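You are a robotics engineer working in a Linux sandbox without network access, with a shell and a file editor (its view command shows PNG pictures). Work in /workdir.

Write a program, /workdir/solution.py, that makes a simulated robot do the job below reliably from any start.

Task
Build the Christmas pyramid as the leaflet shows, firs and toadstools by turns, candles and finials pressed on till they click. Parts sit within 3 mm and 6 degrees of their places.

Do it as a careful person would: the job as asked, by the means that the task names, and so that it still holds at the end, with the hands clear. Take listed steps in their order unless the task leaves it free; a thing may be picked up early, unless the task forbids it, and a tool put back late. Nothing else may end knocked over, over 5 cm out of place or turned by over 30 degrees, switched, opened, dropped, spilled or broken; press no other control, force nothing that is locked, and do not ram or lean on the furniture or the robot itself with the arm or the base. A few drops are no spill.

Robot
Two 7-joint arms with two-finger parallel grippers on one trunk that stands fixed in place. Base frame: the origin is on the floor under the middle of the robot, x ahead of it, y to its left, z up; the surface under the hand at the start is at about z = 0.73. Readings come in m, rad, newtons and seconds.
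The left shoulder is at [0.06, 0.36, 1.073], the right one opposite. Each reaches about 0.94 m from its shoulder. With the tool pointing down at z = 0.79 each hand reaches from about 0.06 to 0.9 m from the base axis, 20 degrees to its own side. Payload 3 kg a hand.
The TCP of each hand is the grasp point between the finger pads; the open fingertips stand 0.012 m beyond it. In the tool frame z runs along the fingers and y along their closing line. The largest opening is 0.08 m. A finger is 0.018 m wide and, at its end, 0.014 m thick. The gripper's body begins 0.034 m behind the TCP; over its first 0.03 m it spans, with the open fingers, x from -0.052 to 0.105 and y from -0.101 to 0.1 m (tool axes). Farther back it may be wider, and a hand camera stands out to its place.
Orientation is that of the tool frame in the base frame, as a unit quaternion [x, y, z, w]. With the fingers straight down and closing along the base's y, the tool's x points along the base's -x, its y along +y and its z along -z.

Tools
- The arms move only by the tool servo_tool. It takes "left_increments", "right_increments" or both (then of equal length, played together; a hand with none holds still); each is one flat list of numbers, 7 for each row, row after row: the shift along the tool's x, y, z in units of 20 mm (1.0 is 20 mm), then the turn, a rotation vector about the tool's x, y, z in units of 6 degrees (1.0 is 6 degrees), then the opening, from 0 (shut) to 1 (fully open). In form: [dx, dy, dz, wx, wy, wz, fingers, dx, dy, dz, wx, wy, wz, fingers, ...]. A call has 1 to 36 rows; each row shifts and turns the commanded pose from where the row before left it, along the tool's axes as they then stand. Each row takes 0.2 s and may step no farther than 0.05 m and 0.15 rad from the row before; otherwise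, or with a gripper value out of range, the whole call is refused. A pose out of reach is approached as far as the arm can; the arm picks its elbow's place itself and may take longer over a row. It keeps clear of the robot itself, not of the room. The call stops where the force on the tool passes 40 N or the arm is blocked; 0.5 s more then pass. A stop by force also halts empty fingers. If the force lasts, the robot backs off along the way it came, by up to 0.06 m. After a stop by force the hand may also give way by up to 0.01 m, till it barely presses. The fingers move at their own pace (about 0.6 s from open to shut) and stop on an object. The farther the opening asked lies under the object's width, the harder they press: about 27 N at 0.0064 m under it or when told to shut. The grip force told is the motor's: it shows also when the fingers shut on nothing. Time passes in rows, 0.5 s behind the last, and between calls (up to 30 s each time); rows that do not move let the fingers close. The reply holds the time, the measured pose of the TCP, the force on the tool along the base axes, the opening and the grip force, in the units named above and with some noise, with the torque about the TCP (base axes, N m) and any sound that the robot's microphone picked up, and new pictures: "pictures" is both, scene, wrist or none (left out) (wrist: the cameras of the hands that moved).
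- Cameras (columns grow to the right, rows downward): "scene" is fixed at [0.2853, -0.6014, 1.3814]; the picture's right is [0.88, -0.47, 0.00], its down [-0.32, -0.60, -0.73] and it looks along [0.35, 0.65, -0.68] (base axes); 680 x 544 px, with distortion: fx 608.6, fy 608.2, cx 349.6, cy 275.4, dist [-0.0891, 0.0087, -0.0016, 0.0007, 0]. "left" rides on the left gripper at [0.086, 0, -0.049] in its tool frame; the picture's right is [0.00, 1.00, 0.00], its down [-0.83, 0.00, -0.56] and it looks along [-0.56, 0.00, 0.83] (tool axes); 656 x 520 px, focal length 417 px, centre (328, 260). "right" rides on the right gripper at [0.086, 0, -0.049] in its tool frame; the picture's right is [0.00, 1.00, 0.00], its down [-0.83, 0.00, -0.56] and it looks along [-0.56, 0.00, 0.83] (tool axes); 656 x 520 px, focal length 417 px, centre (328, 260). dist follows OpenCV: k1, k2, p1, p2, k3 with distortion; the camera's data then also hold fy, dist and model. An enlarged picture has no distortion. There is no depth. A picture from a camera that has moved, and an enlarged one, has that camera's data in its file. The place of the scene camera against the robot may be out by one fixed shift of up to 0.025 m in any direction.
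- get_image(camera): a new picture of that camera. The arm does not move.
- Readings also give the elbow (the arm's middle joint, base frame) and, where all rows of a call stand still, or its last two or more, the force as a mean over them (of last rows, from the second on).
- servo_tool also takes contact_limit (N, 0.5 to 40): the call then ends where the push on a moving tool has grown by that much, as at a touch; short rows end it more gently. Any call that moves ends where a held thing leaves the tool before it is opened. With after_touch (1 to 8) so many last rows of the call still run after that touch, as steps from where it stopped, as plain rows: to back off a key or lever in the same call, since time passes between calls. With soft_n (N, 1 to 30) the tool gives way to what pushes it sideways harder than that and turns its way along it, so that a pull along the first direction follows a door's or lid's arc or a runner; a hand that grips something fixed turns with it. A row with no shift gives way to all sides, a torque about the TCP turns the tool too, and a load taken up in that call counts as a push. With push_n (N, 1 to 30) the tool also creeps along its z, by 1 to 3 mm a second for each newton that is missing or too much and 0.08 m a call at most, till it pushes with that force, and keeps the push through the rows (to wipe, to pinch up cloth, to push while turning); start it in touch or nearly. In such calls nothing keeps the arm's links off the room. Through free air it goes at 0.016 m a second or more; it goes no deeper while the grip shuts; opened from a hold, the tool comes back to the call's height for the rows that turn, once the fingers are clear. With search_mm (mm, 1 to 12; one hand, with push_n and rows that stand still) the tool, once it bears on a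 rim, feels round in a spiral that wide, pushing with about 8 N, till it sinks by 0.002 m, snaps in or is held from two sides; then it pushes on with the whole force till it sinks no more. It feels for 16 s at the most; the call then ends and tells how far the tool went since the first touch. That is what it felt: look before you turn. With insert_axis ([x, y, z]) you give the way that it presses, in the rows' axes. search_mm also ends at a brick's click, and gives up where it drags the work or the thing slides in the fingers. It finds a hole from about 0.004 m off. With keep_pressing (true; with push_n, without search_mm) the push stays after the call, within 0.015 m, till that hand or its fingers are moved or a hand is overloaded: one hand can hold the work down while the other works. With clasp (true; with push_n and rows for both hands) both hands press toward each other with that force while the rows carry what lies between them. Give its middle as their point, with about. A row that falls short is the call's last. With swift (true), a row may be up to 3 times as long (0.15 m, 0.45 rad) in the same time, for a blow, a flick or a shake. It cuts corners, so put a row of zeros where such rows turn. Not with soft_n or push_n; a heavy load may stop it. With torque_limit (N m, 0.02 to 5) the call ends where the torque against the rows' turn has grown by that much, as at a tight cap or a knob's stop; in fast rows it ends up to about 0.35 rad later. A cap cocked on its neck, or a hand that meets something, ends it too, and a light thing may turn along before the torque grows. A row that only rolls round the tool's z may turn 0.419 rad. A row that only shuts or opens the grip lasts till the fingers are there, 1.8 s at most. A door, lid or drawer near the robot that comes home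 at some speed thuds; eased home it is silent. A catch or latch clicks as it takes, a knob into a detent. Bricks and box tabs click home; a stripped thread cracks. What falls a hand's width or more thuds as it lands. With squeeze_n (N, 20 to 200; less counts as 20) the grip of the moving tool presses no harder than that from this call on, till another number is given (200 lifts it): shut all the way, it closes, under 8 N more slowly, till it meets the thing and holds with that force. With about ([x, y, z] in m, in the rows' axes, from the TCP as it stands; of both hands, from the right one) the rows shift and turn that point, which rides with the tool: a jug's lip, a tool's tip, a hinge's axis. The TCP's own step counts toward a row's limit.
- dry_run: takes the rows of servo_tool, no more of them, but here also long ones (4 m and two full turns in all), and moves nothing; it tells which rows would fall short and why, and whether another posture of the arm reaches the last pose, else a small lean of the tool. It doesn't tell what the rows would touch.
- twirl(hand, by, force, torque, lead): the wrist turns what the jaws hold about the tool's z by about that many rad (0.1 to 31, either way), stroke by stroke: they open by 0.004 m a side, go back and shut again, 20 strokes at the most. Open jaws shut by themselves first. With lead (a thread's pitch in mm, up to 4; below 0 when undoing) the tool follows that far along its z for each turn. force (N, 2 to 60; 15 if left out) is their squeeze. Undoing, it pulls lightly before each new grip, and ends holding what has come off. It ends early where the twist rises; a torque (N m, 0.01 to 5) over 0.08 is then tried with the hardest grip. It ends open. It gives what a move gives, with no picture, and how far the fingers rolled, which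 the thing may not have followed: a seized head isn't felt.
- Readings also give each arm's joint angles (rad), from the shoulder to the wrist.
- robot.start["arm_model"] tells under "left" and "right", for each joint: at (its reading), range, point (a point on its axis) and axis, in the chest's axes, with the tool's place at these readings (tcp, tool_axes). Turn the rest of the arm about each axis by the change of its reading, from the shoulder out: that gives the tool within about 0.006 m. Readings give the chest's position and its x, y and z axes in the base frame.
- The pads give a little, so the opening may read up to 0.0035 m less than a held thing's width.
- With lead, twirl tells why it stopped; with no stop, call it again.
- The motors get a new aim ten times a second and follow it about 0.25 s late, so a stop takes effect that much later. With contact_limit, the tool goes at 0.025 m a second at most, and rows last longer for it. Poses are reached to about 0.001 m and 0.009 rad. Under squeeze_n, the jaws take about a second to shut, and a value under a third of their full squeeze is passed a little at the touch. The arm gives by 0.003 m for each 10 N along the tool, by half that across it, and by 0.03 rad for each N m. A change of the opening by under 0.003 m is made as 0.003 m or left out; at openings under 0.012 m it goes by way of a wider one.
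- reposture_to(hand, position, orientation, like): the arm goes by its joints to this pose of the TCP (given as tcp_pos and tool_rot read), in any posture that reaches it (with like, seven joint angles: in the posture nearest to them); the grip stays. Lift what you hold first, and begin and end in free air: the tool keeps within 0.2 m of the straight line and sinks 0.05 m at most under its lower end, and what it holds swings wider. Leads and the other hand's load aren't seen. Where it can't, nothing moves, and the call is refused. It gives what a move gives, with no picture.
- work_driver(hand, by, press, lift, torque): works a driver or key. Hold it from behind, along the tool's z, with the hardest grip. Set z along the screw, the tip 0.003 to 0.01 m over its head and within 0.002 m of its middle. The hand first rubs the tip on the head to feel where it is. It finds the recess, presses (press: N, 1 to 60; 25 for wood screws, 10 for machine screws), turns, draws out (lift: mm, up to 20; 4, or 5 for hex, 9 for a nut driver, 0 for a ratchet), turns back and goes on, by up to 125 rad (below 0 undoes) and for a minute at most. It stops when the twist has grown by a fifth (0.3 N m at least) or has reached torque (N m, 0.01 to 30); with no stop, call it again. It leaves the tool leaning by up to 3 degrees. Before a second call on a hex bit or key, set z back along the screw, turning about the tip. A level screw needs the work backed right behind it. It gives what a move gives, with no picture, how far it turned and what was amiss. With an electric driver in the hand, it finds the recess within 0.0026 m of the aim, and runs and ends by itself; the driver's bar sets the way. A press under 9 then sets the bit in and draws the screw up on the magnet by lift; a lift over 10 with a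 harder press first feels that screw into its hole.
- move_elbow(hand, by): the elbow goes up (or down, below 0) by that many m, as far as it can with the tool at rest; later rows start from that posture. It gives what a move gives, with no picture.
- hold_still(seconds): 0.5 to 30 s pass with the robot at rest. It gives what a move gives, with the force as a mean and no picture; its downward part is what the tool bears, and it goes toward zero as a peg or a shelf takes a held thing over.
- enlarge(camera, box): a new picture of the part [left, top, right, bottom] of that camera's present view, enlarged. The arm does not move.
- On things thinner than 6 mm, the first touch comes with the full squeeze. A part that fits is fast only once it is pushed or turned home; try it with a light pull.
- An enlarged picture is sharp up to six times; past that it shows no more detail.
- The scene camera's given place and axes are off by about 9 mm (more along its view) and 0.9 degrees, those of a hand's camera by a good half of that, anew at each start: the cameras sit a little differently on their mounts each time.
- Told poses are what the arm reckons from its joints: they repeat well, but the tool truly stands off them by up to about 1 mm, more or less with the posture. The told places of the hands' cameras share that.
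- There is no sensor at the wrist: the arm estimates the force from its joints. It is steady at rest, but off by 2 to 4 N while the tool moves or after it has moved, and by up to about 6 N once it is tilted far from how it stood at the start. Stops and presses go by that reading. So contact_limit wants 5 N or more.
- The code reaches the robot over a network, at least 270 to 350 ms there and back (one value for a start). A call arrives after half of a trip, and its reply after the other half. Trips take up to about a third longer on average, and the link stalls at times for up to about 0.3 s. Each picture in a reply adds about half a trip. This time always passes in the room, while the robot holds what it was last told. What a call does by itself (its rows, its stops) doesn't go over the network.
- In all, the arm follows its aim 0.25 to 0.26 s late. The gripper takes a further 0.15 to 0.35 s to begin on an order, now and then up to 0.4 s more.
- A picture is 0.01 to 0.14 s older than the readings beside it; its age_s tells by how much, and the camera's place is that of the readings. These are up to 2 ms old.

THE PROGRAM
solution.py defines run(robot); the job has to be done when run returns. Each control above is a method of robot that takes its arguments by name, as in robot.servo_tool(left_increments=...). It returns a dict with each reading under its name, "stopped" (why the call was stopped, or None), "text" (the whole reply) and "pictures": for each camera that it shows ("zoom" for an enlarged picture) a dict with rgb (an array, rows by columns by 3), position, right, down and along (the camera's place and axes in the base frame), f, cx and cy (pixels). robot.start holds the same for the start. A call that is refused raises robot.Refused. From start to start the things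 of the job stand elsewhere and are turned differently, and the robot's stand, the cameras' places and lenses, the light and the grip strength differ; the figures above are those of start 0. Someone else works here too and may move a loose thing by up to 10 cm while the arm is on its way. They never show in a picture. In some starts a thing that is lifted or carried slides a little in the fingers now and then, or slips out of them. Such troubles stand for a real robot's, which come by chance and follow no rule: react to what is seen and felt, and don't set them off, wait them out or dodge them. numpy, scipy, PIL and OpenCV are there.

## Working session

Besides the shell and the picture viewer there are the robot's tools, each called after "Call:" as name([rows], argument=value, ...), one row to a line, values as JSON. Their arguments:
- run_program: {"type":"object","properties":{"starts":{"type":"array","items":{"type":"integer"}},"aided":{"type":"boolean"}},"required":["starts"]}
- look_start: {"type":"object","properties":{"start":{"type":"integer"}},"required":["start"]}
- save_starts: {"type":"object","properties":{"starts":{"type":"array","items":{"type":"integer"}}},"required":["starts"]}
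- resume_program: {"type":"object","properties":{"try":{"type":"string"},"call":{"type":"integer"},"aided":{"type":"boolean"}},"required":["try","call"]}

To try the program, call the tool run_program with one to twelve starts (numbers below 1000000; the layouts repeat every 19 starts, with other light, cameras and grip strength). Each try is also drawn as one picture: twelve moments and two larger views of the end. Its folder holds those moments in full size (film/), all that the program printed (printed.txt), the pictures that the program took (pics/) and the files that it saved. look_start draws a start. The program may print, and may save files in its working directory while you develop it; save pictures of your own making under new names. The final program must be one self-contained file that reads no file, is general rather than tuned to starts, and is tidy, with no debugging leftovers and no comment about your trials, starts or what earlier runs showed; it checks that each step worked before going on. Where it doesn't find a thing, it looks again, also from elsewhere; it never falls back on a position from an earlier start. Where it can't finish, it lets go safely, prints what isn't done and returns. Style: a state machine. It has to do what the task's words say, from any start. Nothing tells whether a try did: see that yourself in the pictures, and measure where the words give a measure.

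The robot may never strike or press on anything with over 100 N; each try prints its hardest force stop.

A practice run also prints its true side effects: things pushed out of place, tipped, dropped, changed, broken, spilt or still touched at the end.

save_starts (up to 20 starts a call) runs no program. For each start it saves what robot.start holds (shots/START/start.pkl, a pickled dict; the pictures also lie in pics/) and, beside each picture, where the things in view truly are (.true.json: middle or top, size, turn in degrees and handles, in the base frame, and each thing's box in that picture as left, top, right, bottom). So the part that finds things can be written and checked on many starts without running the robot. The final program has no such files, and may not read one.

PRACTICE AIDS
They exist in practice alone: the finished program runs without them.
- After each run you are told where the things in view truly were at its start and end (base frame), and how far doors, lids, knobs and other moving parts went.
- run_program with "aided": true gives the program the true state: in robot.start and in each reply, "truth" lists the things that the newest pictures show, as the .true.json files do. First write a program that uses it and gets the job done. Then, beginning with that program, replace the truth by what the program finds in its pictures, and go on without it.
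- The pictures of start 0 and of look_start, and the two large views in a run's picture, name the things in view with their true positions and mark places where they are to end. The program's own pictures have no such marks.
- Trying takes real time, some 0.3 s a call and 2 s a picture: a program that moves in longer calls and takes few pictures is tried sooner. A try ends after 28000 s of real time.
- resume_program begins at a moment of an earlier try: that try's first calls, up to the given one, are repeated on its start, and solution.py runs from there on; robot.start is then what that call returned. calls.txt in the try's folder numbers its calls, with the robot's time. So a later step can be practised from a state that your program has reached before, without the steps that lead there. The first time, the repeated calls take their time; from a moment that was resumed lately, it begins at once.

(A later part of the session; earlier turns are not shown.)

```bash
cd /workdir && wc -l src/*.py && cat src/h_job.py
```

```text
   272 src/a_geom.py
   144 src/b_parts.py
   327 src/c_fit.py
   588 src/d_find.py
   142 src/e_arm.py
   422 src/f_plan.py
   102 src/g_hand.py
   512 src/h_job.py
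  2509 total


# ------------------------------------------------------------------ the job

STEPS = (FOOT, TURNTABLE, *[FIR, TOADSTOOL] * 2, *[PILLAR] * 2, *[CANDLE] * 4, BEAM, *[FINIAL] * 2, VANE)
# The views of a hand's tour: shifts from the middle of the work, bearing (both toward the hand's side), tilt, distance.
TOUR = ((0, 0, -45, 0, 0.34), (0, 0.04, 20, -15, 0.34), (-0.03, 0.24, 35, -5, 0.38), (-0.04, 0.38, 5, -20, 0.40),
        (-0.03, 0.28, -30, -10, 0.38))
TALLEST, MOST_EFFORTS = 0.19, 50
TOUCH, NUDGE, PRESS = 8, 15, 32


class Job:
    """The state machine. Each state does one step, checks it, and returns the next state."""

    def __init__(self, robot):
        self.robot, self.hands = robot, [Hand(robot, name) for name in HANDS]
        self.scene = self.planner = self.middle = self.carry = None
        self.hand, self.way, self.doubt = self.hands[0], None, None
        self.efforts = self.searches = self.tries = 0

    def run(self):
        state = self.orient
        while state:
            try:
                state = state()
            except (Trouble, self.robot.Refused) as trouble:
                print(f"{state.__name__}: {trouble}")
                self.efforts += 1
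                state = None if state in (self.give_up, self.finish) else self.recover
            if self.efforts >= MOST_EFFORTS:
                self.efforts, state = 0, state and self.give_up
        built = self.scene.built if self.scene else ()
        undone = collections.Counter(STEPS) - collections.Counter(thing.kind for thing in built if thing.fast)
        names = ", ".join(f"{count} {kind.name}" for kind, count in undone.items())
        print(f"Not done: {names}" if undone else "The pyramid is built.")

    # -------------------------------------------------------------- getting about

    def travel(self, hand, joints):
        barred = []
        while len(barred) < 6:
            route = self.planner.route(hand, joints, barred)
            if route is None:
                break
            try:
                for posture in route:
                    hand.swing(posture)
                    if hand.stopped:
                        self.doubt = hand.tool[:3, 3]
                    self.watch(hand)
                return
            except self.robot.Refused:
                barred.append(posture)
        raise Trouble(f"the {hand.name} arm finds no free route")

    @staticmethod
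    def watch(hand):
        """Checks that a move through free air ran its course, and that the load is still held."""
        if hand.load and not hand.holding:
            raise Trouble(f"the {hand.load.kind.name} has left the fingers")
        if hand.stopped:
            raise Trouble(f"the {hand.name} arm was stopped: {hand.stopped}")

    def park(self, hand, aside=0.5):
        at = pose((0.36, aside * hand.side, 1.1), tool_frame(0, 0))
        if norm(hand.tool[:3, 3] - at[:3, 3]) > 0.03:
            self.travel(hand, hand.chain.solve(at)[0][0])

    def use(self, hand):
        """Makes that hand the working one and takes the other out of its way."""
        self.hand = hand
        self.park(self.hands[hand is self.hands[0]])

    def tour(self, hand, middle, stops, turned=0):
        self.use(hand)
        views = []
        for dx, dy, bearing, tilt, distance in stops:
            point = middle + (dx, dy * hand.side, 0)
            joints = self.planner.viewpoint(hand, point, (bearing + turned) * hand.side * DEG, tilt * DEG, distance)
            if joints is not None and self.planner.route(hand, joints) is not None:
                self.travel(hand, joints)
                room = self.planner.hand_room(hand.tool[None], WIDE_OPEN, self.planner.obstacles(hand))
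                if hand.jaws < 0.9 * WIDE_OPEN and not hand.load and room > TRAVEL_GAP:
                    hand.set_jaws(WIDE_OPEN)
                views.append(hand.glance())
        return views

    def hover(self, way):
        """Takes the empty hand to over its work, with the jaws no wider than needed, and takes a picture there."""
        self.use(way.hand)
        if way.hand.jaws > way.opening + 10 * MM:
            way.hand.set_jaws(way.opening)
        self.travel(way.hand, way.joints)
        way.hand.set_jaws(way.opening, picture=True)

    # -------------------------------------------------------------- states: finding the parts

    def orient(self):
        """Finds the table, and roughly the middle of the work, in the pictures of the start."""
        views = [hand.view or hand.glance() for hand in self.hands]
        for view in views:
            seat_by_fingers([view])
        self.scene = Scene(Ground(views))
        self.scene.ground.ceiling[:] = TABLE_TOP + TALLEST
        self.planner = Planner(self.scene, self.hands)
        search = Search(FOOT, views, [])
        spots = self.scene.ground.spots(search.pitch)
        guesses = search.guesses(spots, FOOT.rests)
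        self.middle = search.sharpen(guesses[0])[:3, 3] if len(guesses) else spots.mean(0)
        return self.survey

    def calibrate(self, hand):
        """Finds the foot with this hand's camera, and on it how the camera sits; gives the views taken."""
        for aside in (0, 0.06, -0.2, 0.25):
            point = self.middle + (0, aside, 0)
            views = self.tour(hand, point, TOUR[:2])
            if len(views) == 2:
                seat_by_fingers(views)
                search = Search(FOOT, views, [])
                foot = search.best(self.scene.ground.spots(search.pitch, point, 0.2), FOOT.rests, 0.4)
                mount, quality = seat_by_foot(views, foot) if foot else (None, 0)
                if quality > 0.65:
                    hand.mount, hand.cast = mount, np.mean([view.cast for view in views], 0)
                    self.middle = foot.pose[:3, 3]
                    return views
        raise Trouble(f"the {hand.name} camera does not find the foot")

    def survey(self):
        """Looks over the table with both hands, makes the two arms agree on where the foot is, and finds the parts."""
        tours = [(hand, self.calibrate(hand), self.middle, self.tour(hand, self.middle, TOUR[2:]))
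                 for hand in self.hands[::-1]]
        views = []
        for hand, first, middle, rest in tours:
            step = (tours[0][2] + tours[1][2]) / 2 - middle
            hand.bias, hand.view = hand.bias + step * (norm(step) < 4 * MM), None
            views += [hand.develop(view.picture, view.opening) for view in first + rest]
        self.scene.ground = Ground(views)
        self.scene.take_stock(views)
        self.scene.ground.add_rails(views, self.scene.things)
        return self.choose

    def review(self):
        """Looks from three sides at a spot where things were not as expected."""
        hand, point, self.doubt = self.hand, np.append(self.doubt[:2], TABLE_TOP + 0.02), None
        if not hand.load and point[1] * hand.side < -0.1:
            hand = self.hands[hand is self.hands[0]]
        views = self.tour(hand, point, [(0, 0, bearing, -10, 0.32) for bearing in (-50, 0, 40)])
        self.scene.take_stock(views, hand.load)
        return self.choose

    def search(self):
        """Looks for missing parts all over the table, each time from other sides."""
        self.searches += 1
        if self.searches > 3:
            print("Not found: " + ", ".join(kind.name for kind in self.scene.missing()))
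            return self.give_up
        views = [view for hand in sorted(self.hands, key=lambda item: item is not self.hand)
                 for view in self.tour(hand, self.middle, TOUR, (12, -25, 30)[self.searches - 1])]
        self.scene.take_stock(views)
        if self.scene.missing():
            self.scene.take_stock(views, leaning=True)
        return self.choose

    # -------------------------------------------------------------- states: moving a part

    def choose(self):
        """Plans the next step of the leaflet."""
        scene, held, self.way, self.carry, self.tries = self.scene, self.hand.load, None, None, 0
        self.efforts += 1
        done = collections.Counter(thing.kind for thing in scene.built)
        due = (kind for k, kind in enumerate(STEPS) if STEPS[:k + 1].count(kind) > done[kind])
        kind = held.kind if held else next(due, None)
        unpressed = [thing for thing in scene.built if not thing.fast]
        if self.doubt is not None:
            return self.review
        if unpressed and not held:
            self.carry = self.planner.tamping(unpressed[0])
            if self.carry:
                return self.approach
        if not held and scene.missing() and (self.searches < 1 or kind and not scene.loose(kind)):
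            return self.search
        if kind is None:
            return self.inspect
        if not held and scene.seated(kind):
            scene.build_in(*scene.seated(kind))
            return self.choose
        if kind is FOOT:
            self.carry = self.planner.foot_move()
        else:
            early = not held and not scene.placed(PILLAR)
            self.carry = early and self.planner.rescue() or self.planner.next_move(kind)
        if kind is FOOT and not self.carry and not held:
            scene.build_in(scene.loose(FOOT)[0], None)
            return self.choose
        if not self.carry:
            self.refuse(min(scene.loose(kind), key=lambda thing: thing.refusals))
        return self.convey if held else self.approach

    def refuse(self, thing):
        """Has a part that cannot be moved looked at again. If that is no help, it may not be there at all."""
        reason = f"no way is free to move the {thing.kind.name}"
        thing.refusals += 1
        if thing.refusals > 2 and not self.hand.load:
            self.scene.ghosts.append(thing.heart)
            self.lose(thing, reason)
        self.doubt, self.hand.trust = thing.heart, 2
        raise Trouble(reason)

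    def approach(self):
        """Goes over the part and checks that it lies as it was seen."""
        thing, way = self.carry.thing, self.carry.pick
        self.hover(way)
        before, view = thing.pose, way.hand.view
        if thing not in self.scene.built and thing.exposure(view) < 0.25:
            view = next(iter(self.tour(way.hand, thing.heart, [(0, 0, 0, -10, 0.26)])), view)
            self.hover(way)
        if thing in self.scene.built:
            self.sight()
        elif not self.scene.close_look(thing, view):
            self.scene.ghosts.append(thing.heart)
            self.lose(thing, f"the {thing.kind.name} is not where it was")
        motion = matched(before, thing.pose, thing.kind.turned) @ inverse(before)
        distance, angle = apart(way.tool, motion @ way.tool)
        if distance > 5 * MM or angle > 8 * DEG:
            self.doubt, self.carry = thing.heart if distance > 15 * MM else None, None
            raise Trouble(f"the {thing.kind.name} lies {distance / MM:.0f} mm and {angle / DEG:.0f} degrees off")
        moved = motion @ way.tool
        way.tool = pose(moved[:3, 3], way.tool[:3, :3]) if thing.upright and thing.kind.turned else moved
        if hand_gap(way.tool[None], way.opening, self.scene.balls(thing)) < -1 * MM:
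            raise Trouble(f"there is no room for the fingers beside the {thing.kind.name}")
        self.way = way
        return self.lower if way.opening else self.tamp

    def lose(self, thing, reason):
        self.scene.forget(thing)
        self.doubt, self.searches = thing.heart, 0
        raise Trouble(reason)

    def sight(self):
        """Fits the pyramid to the hand's view, as far as that shows it."""
        view = self.hand.look()
        if max(thing.exposure(view) for thing in self.scene.built) > 0.2 and not self.scene.sight(view):
            self.doubt = self.scene.built[0].heart
            raise Trouble("the pyramid does not show as expected")

    def lower(self):
        """Goes down till the part is between the fingers."""
        hand, thing, way = self.hand, self.carry.thing, self.way
        hand.glide((shifted(way.tool, UP * way.rise * 0.8), 5 * MM), (shifted(way.tool, UP * 6 * MM), 5 * MM),
                   (way.tool, 3 * MM), contact_limit=TOUCH)
        if hand.tool[2, 3] - way.tool[2, 3] > 3 * MM:
            tips = [(x, side * (way.opening / 2 / MM + 14), 12, 0) for x in (-7, 7) for side in (-1, 1)]
            thing.bumps.append(carried(hand.tool, np.array(tips) * MM))
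            raise Trouble(f"the fingers met something {(hand.tool[2, 3] - way.tool[2, 3]) / MM:.0f} mm over the grasp")
        return self.grip if self.carry.shove is None else self.shove

    def shove(self):
        """Pushes the part aside between the open fingers, and looks where it has come to lie."""
        hand, thing, step = self.hand, self.carry.thing, self.carry.shove
        slack = (self.way.opening - self.way.grasp.width) / 2
        hand.glide((shifted(hand.aim, step + unit(step) * slack), 2.5 * MM), contact_limit=TOUCH)
        self.rise(picture=True)
        thing.pose = shifted(thing.pose, step)
        thing.failures[hand, self.carry.pick.grasp] += 1
        if not self.scene.close_look(thing, hand.view):
            self.lose(thing, f"the {thing.kind.name} does not show where it was pushed")
        return self.choose

    def grip(self):
        """Shuts the fingers on the part."""
        hand, thing, way = self.hand, self.carry.thing, self.way
        hand.set_jaws(0)
        if not -5 * MM < hand.opening - way.grasp.width < 2.5 * MM:
            raise Trouble(f"the fingers shut to {hand.opening / MM:.0f} mm on the {thing.kind.name}")
        if self.carry.twist:
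            return self.twist
        taken = inverse(hand.tool) @ way.tool @ inverse(way.grasp.tool)
        taken = shifted(taken, (0, -(inverse(hand.tool) @ way.tool)[1, 3], 0))
        hand.load, hand.width, hand.trust, hand.clicked = thing, way.grasp.width, 3 * way.grasp.firm, False
        thing.shape, thing.bumps = thing.kind.shape, []
        hand.grasp = matched(inverse(hand.tool) @ thing.pose, taken, thing.kind.turned)
        return self.lift

    def twist(self):
        """Turns the turntable so that a free seat comes within reach."""
        hand, turntable = self.hand, self.carry.thing
        hand.glide(*[(tool, 0.02) for tool in twist_path(hand.aim, turntable, self.carry.twist)])
        self.watch(hand)
        self.scene.twist(self.carry.twist)
        hand.set_jaws(self.way.opening)
        self.rise(picture=True)
        self.sight()
        return self.choose

    def rise(self, picture=False):
        """Goes straight up to where the hand hovers over its present work."""
        hand, way = self.hand, self.way
        top = shifted(hand.aim, UP * max(0, way.tool[2, 3] + way.rise - hand.aim[2, 3]))
        hand.glide((blend(hand.aim, top, 0.3), 5 * MM), (top, 12 * MM), picture=picture)
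        self.way = None
        self.watch(hand)

    def lift(self):
        self.rise()
        return self.convey

    def convey(self):
        """Carries the part to over its goal."""
        self.travel(self.hand, self.carry.place.joints)
        self.way = self.carry.place
        return self.aim

    def check_grasp(self):
        """Measures in a picture how the part sits in the fingers; tells whether it shows there, unless it is hidden."""
        hand, thing = self.hand, self.hand.load
        view, others = hand.look(), self.scene.others(thing)
        thing.pose = view.tool @ hand.grasp
        if thing.exposure(view, others) < 0.5 * thing.exposure(view):
            return True
        shown = refit_held(thing, view, others) > (0.45 if thing.kind in (FOOT, VANE) else 0.6)
        if shown:
            hand.grasp = inverse(view.tool) @ thing.pose
        return shown

    def observe(self):
        """Measures in one picture how the part sits in the fingers, and where the pyramid stands."""
        shown = self.check_grasp()
        self.watch(self.hand)
        if self.carry.goal.slot and not shown:
            self.hand.trust = 0
            raise Trouble(f"the {self.hand.load.kind.name} does not show in the fingers as expected")
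        if self.carry.goal.slot:
            self.sight()

    def wanted(self, height):
        """The tool's pose that holds the part at that height over its goal."""
        hand, goal = self.hand, self.carry.goal
        at = goal.slot.pose if goal.slot else goal.pose
        if goal.slot and hand.load.kind is BEAM:
            at = self.scene.beam_target(over_rod=height > 45 * MM)
        return matched(hand.tool @ hand.grasp, shifted(at, UP * height), hand.load.kind.turned) @ inverse(hand.grasp)

    def aim(self):
        """Brings the part to just over its place, correcting by what the camera shows."""
        hand, kind, slot = self.hand, self.hand.load.kind, self.carry.goal.slot
        self.observe()
        lowest = self.wanted(0)
        if (self.planner.hand_room(lowest[None], hand.opening + 4 * MM, self.scene.balls(hand.load)) < -3 * MM
                or not hand.chain.solve(lowest, hand.joints)[1]):
            raise Trouble(f"as the {kind.name} sits in the fingers, the hand cannot bring it home")
        for height in ([kind.plug + 4 * MM] + [28 * MM] * (kind is BEAM)) if slot else ():
            for _ in range(4):
                wanted = self.wanted(height)
                over = shifted(wanted, UP * max(0, hand.aim[2, 3] - wanted[2, 3]) * 0.6)
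                hand.glide((over, 5 * MM), (wanted, 5 * MM), picture=True, contact_limit=TOUCH)
                self.watch(hand)
                self.observe()
                now, goal = hand.tool @ hand.grasp, self.wanted(height) @ hand.grasp
                if norm((now - goal)[:3, 3] * (1, 1, 0.4)) < 2 * MM and apart(now, goal)[1] < 2 * DEG:
                    break
            else:
                raise Trouble(f"the {kind.name} does not come to rest over its place")
        return self.insert

    def height(self):
        """How far the held part is over its goal."""
        return self.hand.tool[2, 3] - self.wanted(0)[2, 3]

    def stuck(self):
        hand, slack = self.hand, min(3 * MM, self.hand.load.kind.plug / 4)
        return self.carry.goal.slot and hand.holding and not hand.clicked and self.height() > slack

    def insert(self):
        """Lowers the part till it sits. Caught on a rim, it is pushed a little harder, or else feels for the hole."""
        hand, kind, slot = self.hand, self.hand.load.kind, self.carry.goal.slot
        hand.clicked = False
        above = self.wanted(min(self.height(), kind.plug + 3 * MM if slot else 0.03))
        home = self.wanted(-1.5 * MM if slot else -0.5 * MM)
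        hand.glide((above, 5 * MM), (self.wanted(5 * MM), 3 * MM), (home, 1.7 * MM), contact_limit=TOUCH)
        if self.stuck():
            hand.glide((self.wanted(-2 * MM), 2 * MM), contact_limit=NUDGE)
        if self.stuck() and self.tries:
            hand.feel(10)
        if not self.stuck() or kind.clicks and self.height() < kind.plug / 2:
            return self.press if slot and kind.clicks else self.release
        self.tries += 1
        if self.tries > 2:
            raise Trouble(f"the {kind.name} stops {self.height() / MM:.0f} mm short of its place")
        hand.glide((self.wanted(kind.plug + 6 * MM), 4 * MM))
        return self.aim

    def press(self):
        """Presses the part home till it clicks, or else slides in the fingers."""
        hand = self.hand
        for depth in (9 * MM, 13 * MM):
            if hand.holding and not hand.clicked:
                hand.glide((shifted(hand.tool, -UP * (depth + max(0, self.height()))), 1.5 * MM),
                           contact_limit=float(np.clip(PRESS - hand.force[2], TOUCH, PRESS)))
            if self.height() < -2.5 * MM:
                break
        return self.release

    def tamp(self):
        """Presses on the top of a part that gave no click while it was held."""
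        hand, thing, tool = self.hand, self.carry.thing, self.way.tool
        hand.clicked = False
        hand.glide((shifted(tool, UP * 25 * MM), 10 * MM), (shifted(tool, UP * 6 * MM), 4 * MM),
                   (shifted(tool, -UP * 16 * MM), 1.5 * MM), contact_limit=PRESS)
        thing.fast = hand.clicked or bool(hand.stopped) and abs(hand.tool[2, 3] - tool[2, 3]) < 5 * MM
        self.rise(picture=True)
        if not thing.fast:
            self.doubt = thing.heart
            raise Trouble(f"the {thing.kind.name} was not felt under the fingertips")
        return self.choose

    def release(self):
        """Eases off, lets go and draws back."""
        hand, thing = self.hand, self.hand.load
        if hand.force[2] > 6:
            hand.glide((shifted(hand.aim, UP * hand.force[2] * 0.2 * MM), 2 * MM))
        thing.pose, hand.load = self.wanted(0) @ hand.grasp, None
        hand.set_jaws(self.way.opening)
        self.rise(picture=True)
        return self.check

    def check(self):
        """Checks in a picture that the part sits in its place."""
        scene, thing, slot, view = self.scene, self.carry.thing, self.carry.goal.slot, self.hand.look()
        if slot:
            self.sight()
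        thing.pose = expected = matched(thing.pose, slot.pose if slot else self.carry.goal.rest, thing.kind.turned)
        misses = nudged(np.mgrid[:1, :1, 0:15:2, -15:16:5, -15:16:5, :1])
        leans = pose(thing.pose[:3, 3]) @ misses @ pose(rot=thing.pose[:3, :3])
        quality = refit(thing, view, scene.others(thing), leans,
                        Play(thing.pose, (0.7, 0.7, 1.5) if slot else (2, 2, 0.7), (1.5, 1.5, 4)))
        distance, angle = apart(thing.pose, matched(thing.pose, slot.pose, thing.kind.turned)) if slot else (0, 0)
        clicked = slot and thing.kind.clicks and self.hand.clicked
        if not clicked:
            if not slot and quality < (0.4 if thing.kind is FOOT else 0.55):
                self.lose(thing, f"the {thing.kind.name} does not show where it was put")
            if quality < 0.4:
                thing.pose = expected
                self.doubt, self.searches = thing.heart, 0
                raise Trouble(f"the {thing.kind.name} does not show in its place")
            if distance > (5 if thing.kind.clicks else 2.5) * MM or angle > 5 * DEG:
                self.doubt = thing.heart
                raise Trouble(f"the {thing.kind.name} shows {distance / MM:.1f} mm and {angle / DEG:.1f} degrees off")
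        if not slot:
            scene.settle(thing)
        if slot or thing.kind is FOOT:
            scene.build_in(thing, slot)
            thing.fast, self.efforts = thing.fast or clicked, 0
            print(f"The {thing.kind.name} is in place.")
        return self.choose

    # -------------------------------------------------------------- states: trouble and the end

    def recover(self):
        """Draws the hand back after a step that went wrong, so that the job can be planned anew."""
        hand = self.hand
        if not self.scene or not self.scene.things:
            return self.survey if self.planner else self.orient
        if self.carry:
            self.carry.thing.failures[hand, self.carry.pick.grasp] += 0.5
            hand.trust -= 1
        if hand.load and not hand.holding:
            self.scene.forget(hand.load)
            self.doubt, self.searches, hand.load = hand.tool[:3, 3], 0, None
        if self.way:
            if not hand.load and hand.jaws < self.way.opening:
                hand.set_jaws(self.way.opening)
            self.rise()
        if hand.load:
            self.check_grasp()
        return self.choose

    def inspect(self):
        """Looks the whole pyramid over once more."""
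        middle = self.scene.built[0].pose[:3, 3] + UP * 0.08
        self.scene.take_stock(self.tour(self.hand, middle, [(0, 0, bearing, 10, 0.34) for bearing in (-45, 15)]))
        return self.finish if len(self.scene.built) == len(STEPS) else self.choose

    def give_up(self):
        """Sets down what is held on a free spot, as gently as can be."""
        hand, thing = self.hand, self.hand.load
        if thing:
            carry = self.planner.setting_aside(thing, [])
            steps = [(spot - apply(hand.tool @ hand.grasp, thing.kind.middle)) * (1, 1, 0)
                     for spot in self.planner.free_spots(thing)]
            postures = [carry.place.joints] if carry else []
            postures += [hand.chain.solve(shifted(hand.tool, step), hand.joints)[0][0] for step in steps]
            for joints in postures:
                if self.planner.route(hand, joints) is not None:
                    self.travel(hand, joints)
                    break
            start = hand.aim
            hand.glide((shifted(start, UP * (TABLE_TOP - start[2, 3])), 4 * MM), contact_limit=6)
            hand.load = None
            hand.set_jaws(hand.opening + 2 * LETTING_GO)
            hand.glide((start, 10 * MM))
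        return self.finish

    def finish(self):
        """Draws both hands back from the table."""
        for hand in sorted(self.hands, key=lambda item: item is not self.hand) if self.planner else ():
            self.park(hand, 0.25)
        return None


def run(robot):
    Job(robot).run()
```

```bash
cd /workdir && cat src/f_plan.py
```

```text
# ------------------------------------------------------------------ planning

FINGER_ROOM, LETTING_GO, TRAVEL_GAP = 6 * MM, 4 * MM, 16 * MM
# The gaps that a route keeps, the best first, each with how fast it has to open out from the route's ends.
MARGINS = ((28 * MM, 0.2), (TRAVEL_GAP, 0.12), (TRAVEL_GAP, 0.02))
LONGEST_SWING = 1.0  # the arm keeps to the line between two postures only if no joint turns much more than this
BEAM_ROLL = 30 * DEG  # a beam that leans on something is taken by two opposite edges


class Grasp:
    """The tool's pose in a part's frame, and the part's width between the pads.

    Only firm ones serve for building. slant is how far the fingers' closing line may be off the level.
    """

    def __init__(self, tool, width, cost=0.0, firm=True, slant=0.4):
        self.tool, self.width, self.cost, self.firm, self.slant = tool, width, cost, firm, slant


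@functools.lru_cache(maxsize=None)
def grasps(kind):
    """All the ways to hold a kind, but for the turn about its axis."""
    found = []

    def add(point, rot, width, cost, firm=True):
        tool = pose(np.multiply(point, MM) - rot[:, 2] * 3 * MM, rot)
        blind = kind.turned and angle_between(UP, inverse(tool @ LENS)[:3, 3]) > 38 * DEG
        found.append(Grasp(tool, width, cost + 2 * blind, firm))

    leans = [(0, False)] + list(itertools.product(np.arange(15, 140, 15) * DEG, (False, True)))
    for (rank, (height, width)), (lean, camera_up) in itertools.product(enumerate(kind.grips), leans):
        rot, cost, height = tool_frame(0, lean, camera_up), 0.4 * rank + 0.5 * lean ** 2, height / MM
        if kind is FOOT:
            for k in range(12 * (lean < 40 * DEG)):
                add(UP * (height + 4 * math.sin(lean)), tool_frame(k * 15 * DEG, lean, camera_up), width, cost)
        elif kind is BEAM:
            for along in (-60, -45, -30, 0, 30) * int(lean < 50 * DEG):
                over = UP * (5 + 4 * math.sin(lean))
                add(over + (along, 0, height), rot, width, cost)
                for rolled in (turn((-BEAM_ROLL, 0, 0)), turn((BEAM_ROLL, 0, 0))):
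                    add(rolled @ over + (along, 0, height), rolled @ rot, width + 2.3 * MM, cost + 2, False)
        elif kind is VANE:
            add(UP * (height + 5 * math.sin(lean)), rot, width, cost)
        else:
            add((0, 0, height), rot, width, cost)
            for out in (3, 5.5) * int(lean > 20 * DEG):
                add((-out, 0, height), rot, width, cost + 0.1 * out)
    for (height, width), lean, camera_up in itertools.product(kind.makeshifts, (60, 90, 120), (False, True)):
        for out in (0, 3, 5, 7):
            add((-out, 0, height / MM), tool_frame(0, lean * DEG, camera_up), width, 1.5 + 0.03 * out ** 2, False)
    if kind is FINIAL:
        for out in (0, 3, 5.5):
            add((-out, 0, 11.5), np.array([[0, 0, 1.0], [1, 0, 0], [0, 1, 0]]), 23 * MM, 2, False)
    return [grasp for grasp in found
            if hand_gap(grasp.tool[None], grasp.width + 2 * FINGER_ROOM, kind.balls) > -0.5 * MM]


@functools.lru_cache(maxsize=None)
def cages(kind):
    """The ways to reach over a lying part with the open fingers, their tips just under its top."""
    width = kind.grips[-1][1]
    rots = [tool_frame(0, lean * DEG, camera_up) for lean in (75, 90, 105) for camera_up in (False, True)]
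    return [Grasp(pose(kind.middle + UP * along * MM - rot[:, 2] * (width / 2 - depth * MM + 12 * MM), rot), width,
                  (8 - depth) / 3 + abs(along) / 10, slant=0.1)
            for rot in rots for depth in (8, 6.5, 5, 3.5) for along in (0, -5, 5)]


class Way:
    """How a hand holds a part at one place: the tool's pose, and its posture when it hovers over that by rise."""

    def __init__(self, hand, grasp, tool, room, rise, joints, cost):
        self.hand, self.grasp, self.tool, self.rise, self.joints, self.cost = hand, grasp, tool, rise, joints, cost
        self.opening = grasp.width + 2 * room


class Goal:
    """A pose to bring a part to: a slot of the pyramid, or else a free spot, on which it comes to lie at rest."""

    def __init__(self, at, slot=None, cost=0.0, rest=None):
        self.pose, self.slot, self.cost, self.rest = at, slot, cost, at if rest is None else rest


class Carry:
    """A thing, how it is picked up, and how it is set down at a goal.

    With twist the turntable is turned by that angle instead, and with shove the thing is pushed by that step.
    """

    def __init__(self, thing, pick, goal, place, later=0.0, twist=0.0, shove=None):
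        self.thing, self.pick, self.goal, self.place, self.twist, self.shove = thing, pick, goal, place, twist, shove
        self.cost = pick.cost + place.cost + goal.cost + later + thing.failures[pick.hand, pick.grasp]


def cheapest(options):
    return min(filter(None, options), key=lambda option: option.cost, default=None)


class Planner:
    """Works out how the hands can take things and get about in the scene."""

    def __init__(self, scene, hands):
        self.scene, self.hands = scene, hands

    def hand_room(self, tools, opening, balls):
        """The least gap between the hand at each pose and the ground or the balls."""
        return np.minimum(self.scene.ground.gap(carried(tools, hand_corners(opening))), hand_gap(tools, opening, balls))

    def room(self, sets, balls):
        return np.minimum(self.scene.ground.gap(sets), ball_gap(sets, balls))

    def ways(self, hand, thing, at, room, before):
        """The best way for each grasp of the thing at that pose, with that room beside each pad.

        before gives the grasps to try, each with the posture from which the arm comes.
        """
        kind, balls, chain, choice = thing.kind, self.scene.balls(thing), hand.chain, list(before)
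        if norm(at[:3, 3] - chain.points[0]) > 1.03 or not choice:
            return {}
        spins = np.array([0, math.pi])
        if kind.turned:
            tilt = angle_between(UP, at[:3, 2])
            at = pose(at[:3, 3], turn(UP * math.atan2(at[1, 2], at[0, 2])) @ turn((0, tilt, 0)))
            spins = np.arange(0, 360, 15 if tilt < 0.5 else 5) * DEG
        which = np.repeat(np.arange(len(choice)), len(spins))
        widths, costs, slants = np.array([(grasp.width, grasp.cost, grasp.slant) for grasp in choice])[which].T
        tools = at @ spun(np.resize(spins, len(which)), np.array([grasp.tool for grasp in choice])[which])
        keep = np.flatnonzero((tools[:, 2, 2] < 0.05) & (np.abs(tools[:, 2, 1]) < slants * (2 if kind is BEAM else 1)))
        own = carried(at, kind.balls)
        rises = np.maximum(np.max(own[:, 2] + own[:, 3]) + 35 * MM - tools[:, 2, 3], max(kind.plug + 25 * MM, 50 * MM))
        gaps = np.full(len(tools), 0.1)
        for share in (0, 0.25, 0.5, 0.75, 1):
            for width in np.unique(widths[keep]):
                same = keep[widths[keep] == width]
                raised = shifted(tools[same], np.outer(rises[same] * share, UP))
                gaps[same] = np.minimum(gaps[same], self.hand_room(raised, width + 2 * room, balls) - 4 * MM * share)
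            keep = keep[gaps[keep] > 0]
        if not len(keep):
            return {}
        low, reached = chain.solve(tools[keep])
        keep, low = keep[reached], low[reached]
        if not len(keep):
            return {}
        high, reached = chain.solve(shifted(tools[keep], np.outer(rises[keep], UP)), low)
        reached &= np.minimum(self.room(chain.links(low), balls), self.room(chain.links(high), balls)) > 5 * MM
        total = (costs[keep] / 2 + np.maximum(chain.strain(low)[0], chain.strain(high)[0])
                 + 2 * np.maximum(1 - gaps[keep] / (7 * MM), 0) ** 2 + 3 * tools[keep, 2, 1] ** 2
                 + 0.06 * norm(high - np.array(list(before.values()))[which[keep]]))
        for width in np.unique(widths[keep]):
            tight = self.scene.ground.gap(carried(tools[keep], hand_corners(width + 2 * room + 5 * MM))) < -1 * MM
            bumped = sum(hand_gap(tools[keep], width + 2 * room, bump) < 0 for bump in thing.bumps)
            total += (widths[keep] == width) * (1.5 * tight + 2 * bumped)
        return {choice[which[k]]: Way(hand, choice[which[k]], tools[k], room, rises[k], high[i], total[i])
                for i in np.argsort(-total) for k in [keep[i]] if reached[i]}

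    def picks(self, hand, thing, at=None, choice=None):
        """The ways to pick the thing up, with less room beside the pads where there is no other. Held, it has one."""
        if hand.load is thing and at is None:
            grasp = Grasp(inverse(hand.grasp), hand.opening, firm=hand.trust > 0)
            return {grasp: Way(hand, grasp, hand.tool, 0, 0, hand.joints, 0)}
        if at is None and any(other.load for other in self.hands):
            return {}
        at, before = thing.pose if at is None else at, dict.fromkeys(choice or grasps(thing.kind), hand.joints)
        ways = {}
        for penalty, room in enumerate((FINGER_ROOM, FINGER_ROOM / 2, FINGER_ROOM / 4)):
            if all(way.cost > penalty + 0.5 or not grasp.firm for grasp, way in ways.items()):
                for grasp, way in self.ways(hand, thing, at, room, before).items():
                    way.cost += penalty
                    ways[grasp] = cheapest([way, ways.get(grasp)])
        return ways

    def places(self, hand, thing, goal, picks):
        loose = [other.balls for other in self.scene.others(thing) if not other.slot and other.kind is not FOOT]
        if any(ball_gap(carried(goal.pose, thing.kind.balls)[None], balls) < -3 * MM for balls in loose):
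            return {}
        before = {grasp: way.joints for grasp, way in picks.items() if grasp.firm or not goal.slot}
        return self.ways(hand, thing, goal.pose, LETTING_GO, before)

    def direct(self, picks, goals):
        """The best way to take one of the things to one of the goals in one grasp."""
        return cheapest(Carry(thing, ways[grasp], goal, place) for (hand, thing), ways in picks.items()
                        for goal in goals for grasp, place in self.places(hand, thing, goal, ways).items())

    def relay(self, thing, picks, goals):
        """The best way to set the thing down on a free spot from which one more grasp takes it to a goal."""
        kind, found, ends = thing.kind, [], {hand: {} for hand in self.hands}
        for hand, goal in itertools.product(self.hands, goals):
            firm = {grasp: hand.joints for grasp in grasps(kind) if grasp.firm}
            for grasp, way in self.ways(hand, thing, goal.pose, LETTING_GO, firm).items():
                ends[hand][grasp] = cheapest([way, ends[hand].get(grasp)])
        rests, headings = [resting(kind, 0)] * (kind in (FIR, TOADSTOOL, CANDLE, FINIAL, VANE)), np.arange(8) * 45 * DEG
        for tilt, _ in kind.rests[1:3 if kind is TURNTABLE else 2] if kind is not VANE else ():
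            rests += list(spun(headings, resting(kind, tilt)))
        if kind is BEAM:
            rests += list(spun(headings, resting(kind, 0, roll=BEAM_ROLL)))
        for spot, rest in itertools.product(self.free_spots(thing), rests):
            rolls = kind not in (FIR, TOADSTOOL) and rest[2, 2] < 0.9
            at = shifted(rest, spot)
            goal = Goal(at, None, norm(spot - thing.heart) + 2 * rolls, levelled(at, spot[2]) if kind is BEAM else at)
            firsts = [(picks[hand, thing][grasp], way) for hand in self.hands
                      for grasp, way in self.places(hand, thing, goal, picks[hand, thing]).items()]
            seconds = [way.cost + ends[hand][grasp].cost for hand in self.hands if firsts and ends[hand]
                       for grasp, way in self.ways(hand, thing, goal.rest, FINGER_ROOM,
                                                   dict.fromkeys(ends[hand], hand.joints)).items()]
            found += [Carry(thing, pick, goal, place, min(seconds, default=20) - 1) for pick, place in firsts]
        return cheapest(found)

    def shoving(self, thing, goals):
        """The best way to push a lying thing clear of what it lies beside, between the open fingers; or None."""
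        ground, balls, found = self.scene.ground, self.scene.balls(thing), []
        if thing.upright or not thing.kind.turned:
            return None
        ways = [way for hand in self.hands for room in (LETTING_GO, LETTING_GO / 2) for way in
                self.ways(hand, thing, thing.pose, room, dict.fromkeys(cages(thing.kind), hand.joints)).values()]
        for way in ways:
            way.cost += 3 * (1 + way.tool[2, 2]) + 0.4 * (way.opening < way.grasp.width + 1.5 * LETTING_GO)
            way.cost += thing.kind in (FIR, TOADSTOOL)
        for step in np.outer((-32, -22, -12, 12, 22, 32), unit(np.cross(UP, thing.pose[:3, 2]))) * MM:
            at, track = shifted(thing.pose, step), thing.heart + np.outer((0, 1, 1.6), step)
            inland = ground.read(ground.inland, track)
            if (np.ptp(ground.read(ground.points[..., 2], track)) > 0 or inland[-1] < min(20 * MM, inland[0])
                    or ball_gap(carried(at, thing.kind.balls)[None], balls) < 0):
                continue
            picks = {(hand, thing): self.picks(hand, thing, at) for hand in self.hands}
            after, strokes = self.direct(picks, goals), np.outer((0.3, 0.6, 1, 1.3), step)
            found += [Carry(thing, way, Goal(at), way, after.cost if after else 8, shove=step) for way in ways
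                      if any(picks.values())
                      and self.hand_room(shifted(np.tile(way.tool, (4, 1, 1)), strokes), way.opening, balls).min() > 0]
        return cheapest(found)

    def twisting(self, angle):
        """How to turn the turntable by its rod, or None."""
        turntable, found = self.scene.placed(TURNTABLE)[0], []
        for hand in self.hands:
            for way in self.picks(hand, turntable, choice=grasps(TURNTABLE)[:1] + grasps(TURNTABLE)[1:3]).values():
                for twist in (angle, angle - math.copysign(2 * math.pi, angle)):
                    joints, balls = way.joints, self.scene.balls(turntable)
                    for tool in twist_path(way.tool, turntable, twist):
                        joints, reached = hand.chain.solve(tool, joints)
                        if not reached or self.hand_room(tool[None], way.opening, balls) < 3 * MM:
                            break
                    else:
                        found.append(Carry(turntable, way, Goal(None, cost=0.1 * abs(twist)), way, twist=twist))
        return cheapest(found)

    def tamping(self, thing):
        """How to press on the top of a built part with shut fingers, or None."""
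        top, taps = UP * thing.shape.corners[:, 2].max(), []
        for lean, camera_up in itertools.product((0, 15, 75, 90), (False, True)):
            rot = tool_frame(0, lean * DEG, camera_up)
            touching = (0, 0, 12) if lean < 45 else (-8.75 if camera_up else 8.75, 0, 3)
            taps.append(Grasp(pose(top - rot @ touching * MM, rot), 0, 1.5 * (lean % 90 > 0)))
        return cheapest(Carry(thing, way, Goal(thing.pose, thing.slot), way) for hand in self.hands
                        for way in self.ways(hand, thing, thing.pose, 0, dict.fromkeys(taps, hand.joints)).values())

    def next_move(self, kind):
        """The carry that best brings a part of that kind on toward its place, or None."""
        def goals():
            return [Goal(slot.pose, slot) for slot in self.scene.slots(kind)]

        picks = {(hand, thing): self.picks(hand, thing) for hand in self.hands for thing in self.scene.loose(kind)}
        best, ends = self.direct(picks, goals()), goals()
        if kind in (FIR, TOADSTOOL) and (not best or best.cost > 2):
            for angle in np.array([1, -1, 2, -2, 3, -3, 4]) * 45 * DEG:
                self.scene.twist(angle)
                after, ends = self.direct(picks, goals()), ends + goals()
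                self.scene.twist(-angle)
                if after and (not best or after.cost + (0.2 if best.twist else 1) < best.cost):
                    twist = self.twisting(angle)
                    if twist:
                        best, twist.cost = twist, after.cost
        if (not best or best.cost > 4) and not any(hand.load for hand in self.hands):
            best = cheapest([best] + [self.shoving(thing, ends) for thing in self.scene.loose(kind)])
        if not best or best.cost > 4.5 or best.shove is not None:
            movable = [thing for thing in self.scene.loose(kind) if any(picks[hand, thing] for hand in self.hands)]
            best = cheapest([best] + [self.relay(thing, picks, ends) for thing in movable[:2]])
        return best or self.clearing(kind)

    def setting_aside(self, thing, goals):
        return self.relay(thing, {(hand, thing): self.picks(hand, thing) for hand in self.hands}, goals)

    def clearing(self, kind):
        """How to set a loose part aside that lies close to one of that kind which no hand could take; or None."""
        stuck = [thing.balls[None] for thing in self.scene.loose(kind) if thing.refusals]
        return cheapest(self.setting_aside(thing, [Goal(slot.pose, slot) for slot in self.scene.slots(other)])
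                        for other in PLACES for thing in self.scene.loose(other)
                        if any(ball_gap(balls, thing.balls) < 25 * MM for balls in stuck))

    def rescue(self):
        """How to set a part that may roll off its board down on a safe spot, or None."""
        goals = [Goal(shifted(slot.pose, UP * (SHOULDER + BEAM_HEIGHT) * MM)) for slot in self.scene.slots(PILLAR)]
        return cheapest(self.setting_aside(thing, goals)
                        for thing in self.scene.brinking() if sum(thing.failures.values()) < 1.5)

    def foot_move(self):
        """How to bring the foot to a clear spot of the bare table in easy reach of both arms; None if it may stay."""
        ground, foot = self.scene.ground, self.scene.loose(FOOT)[0]
        spots = ground.spots(10 * MM, foot.pose[:3, 3], 0.2)
        spots = spots[spots[:, 2] == TABLE_TOP]
        spots = spots[(ground.flat(spots) > 0.104) & (ground.read(ground.inland, spots) > 0.112)]
        room = self.elbow_room(spots, foot) - 0.096
        spots, room = spots[room > 8 * MM], room[room > 8 * MM]
        left, right = (norm(spots[:, :2] - hand.chain.points[0, :2]) for hand in self.hands)
        costs = 0.4 * left + 0.6 * right + 1.5 * np.maximum(0.04 - room, 0)
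        goal = Goal(pose(spots[np.argmin(costs)] if len(spots) else foot.pose[:3, 3]) @ spin(-10 * DEG))
        distance, angle = apart(foot.pose, matched(foot.pose, goal.pose, False))
        if distance > 15 * MM or angle > 20 * DEG or any(hand.load for hand in self.hands):
            return self.direct({(hand, foot): self.picks(hand, foot) for hand in self.hands}, [goal])
        return None

    def elbow_room(self, spots, thing):
        """How far the spots are from all other things, seen from above."""
        balls = self.scene.balls(thing)
        return np.array([np.min(norm(balls[:, :2] - spot[:2]) - balls[:, 3], initial=1) for spot in spots])

    def free_spots(self, thing, count=4):
        """Level spots, apart from each other, with room for the thing and a hand."""
        ground, size, chosen = self.scene.ground, min(thing.kind.size, 0.087), []
        spots = ground.spots(15 * MM)
        spots = spots[(ground.read(ground.inland, spots) > size + 35 * MM) & (spots[:, 0] < 0.9)
                      & (ground.flat(spots) > min(size + 12 * MM, 0.07))]
        room = self.elbow_room(spots, thing) - size
        worth = (np.minimum(room, 0.08) + 0.6 * np.minimum(ground.read(ground.inland, spots), 0.1)
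                 + 5 * np.minimum(ground.flat(spots) - size - 12 * MM, 0)
                 - 0.25 * norm(spots[:, :2] - (0.3, thing.heart[1] / 2)))
        for k in np.argsort(-worth):
            if room[k] > 20 * MM and len(chosen) < count and all(norm(spots[k] - spot) > 0.11 for spot in chosen):
                chosen.append(spots[k])
        return chosen

    def viewpoint(self, hand, point, bearing, tilt, distance):
        """A clear posture from which the camera looks at the point, as near as can be to the given view; or None."""
        changes = sorted(itertools.product((0, 1, -1, 2, -2), (0, 1, 2, 3, 4.5), (0, 1, 2, 3)),
                         key=lambda change: sum(map(abs, change)))
        rots = [tool_frame(bearing + a * 15 * DEG, tilt + b * 10 * DEG) for a, b, _ in changes]
        joints, reached = hand.chain.solve([pose(point - rot @ (LENS[:3, 2] * (distance + 0.04 * c) + LENS[:3, 3]), rot)
                                            for rot, (_, _, c) in zip(rots, changes)])
        reached &= self.clearances(hand, joints, self.obstacles(hand))[1] > 25 * MM
        return joints[np.argmax(reached)] if reached.any() else None

    def obstacles(self, hand):
        return np.vstack([self.scene.balls(hand.load)] + [other.balls() for other in self.hands if other is not hand])

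    def clearances(self, hand, joints, balls):
        """For rows of joint angles: the tool's poses, and the least gap of the arm, the hand and its load."""
        tools = hand.chain.forward(joints)[0]
        gaps = np.minimum(self.hand_room(tools, hand.opening, balls), self.room(hand.chain.links(joints), balls))
        if hand.load:
            gaps = np.minimum(gaps, self.room(carried(tools @ hand.grasp, hand.load.kind.balls), balls))
        return tools, gaps

    def passable(self, hand, a, b, balls, ends, end_gaps, margin):
        """Whether the arm can go straight from posture to posture. Near the route's ends, smaller gaps will do."""
        count, (gap, widening) = 3 + int(np.abs(b - a) @ (0.7, 0.7, 0.4, 0.5, 0.3, 0.3, 0.13) / 0.02), margin
        shares = np.linspace(0, 1, count)[:, None]
        points = hand.chain.forward(a + (b - a) * shares)[0][:, :3, 3]
        line = points[0] + (points[-1] - points[0]) * shares
        if points[:, 2].min() < line[:, 2].min() - 0.035 or norm(points - line).max() > 0.15:
            return False
        for part in np.array_split(shares, 1 + count // 10):
            tools, gaps = self.clearances(hand, a + (b - a) * part, balls)
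            away = tools[:, None, :3] - ends[:, :3]
            away = norm(away[..., 3]) + 0.05 * norm(norm(away[..., :3]))
            if np.any(gaps < np.minimum(gap, np.min(end_gaps - 2 * MM + widening * away, 1))):
                return False
        return True

    def route(self, hand, goal, barred=()):
        """The postures, a short swing apart, through which the arm gets to the goal posture; or None.

        None of barred may be the first.
        """
        balls, nodes = self.obstacles(hand), np.array([hand.joints, goal])
        ends, end_gaps = self.clearances(hand, nodes, balls)
        end_gaps[1] = max(end_gaps[1], 2 * MM)
        seeds = [hand.joints + (goal - hand.joints) * share for share in (0, 1, 0.25, 0.5, 0.75)]
        middles = hand.chain.forward(seeds)[0]
        middles[2:, :3, 3] = [blend(*ends, share)[:3, 3] for share in (0.25, 0.5, 0.75)]
        lifts = [(0, 0, 0.04), (0, 0, 0.09), (0, 0, 0.15), (-0.03, 0, 0.22), (-0.12, 0, 0.12), (-0.12, 0, 0.28)]
        backs = [shifted(middles[:2] @ pose(-UP * back), UP * lift) for back, lift in ((0.04, 0.02), (0.08, 0.08))]
        nodes = np.vstack([nodes, hand.chain.solve(np.vstack([shifted(middles, lift) for lift in lifts] + backs),
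                                                   seeds * len(lifts) + seeds[:2] * len(backs))[0]])
        tools, gaps = self.clearances(hand, nodes, balls)
        points = tools[:, :3, 3]
        costs = 0.5 + np.abs(nodes[:, None] - nodes).max(2) + 2 * norm(points[:, None] - points)
        costs[:, 2:][:, gaps[2:] < min(TRAVEL_GAP, end_gaps.min() - 2 * MM)] = np.inf
        for bar in barred:
            costs[0, [norm(swings(nodes[0], node)[0] - bar) < 0.1 for node in nodes]] = np.inf
        for margin in MARGINS:
            path = shortest_path(costs, lambda i, j: self.passable(hand, *nodes[[i, j]], balls, ends, end_gaps, margin))
            if path:
                return np.vstack([swings(nodes[i], nodes[j]) for i, j in path])
        return None


def shortest_path(costs, passable):
    """The edges of the cheapest way from node 0 to node 1, or None. Only promising edges are tried."""
    costs, passable = costs.copy(), functools.lru_cache(maxsize=None)(passable)
    for _ in range(150):
        lengths, before = dijkstra(costs, indices=0, return_predecessors=True)
        if np.isinf(lengths[1]):
            break
        path = [(before[1], 1)]
        while path[0][0]:
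            path.insert(0, (before[path[0][0]], path[0][0]))
        blocked = next((edge for edge in path if not passable(*edge)), None)
        if not blocked:
            return path
        costs[blocked] = np.inf
    return None


def swings(a, b):
    """The postures that split the line from one posture to another into short swings."""
    return np.linspace(a, b, 2 + int(np.abs(b - a).max() / LONGEST_SWING))[1:]


def twist_path(tool, turntable, angle):
    """The tool's poses as it turns the turntable."""
    axis = pose(turntable.pose[:3, 3])
    return axis @ spun(np.linspace(0, angle, 2 + int(abs(angle) / 0.3))[1:], inverse(axis) @ tool)
```

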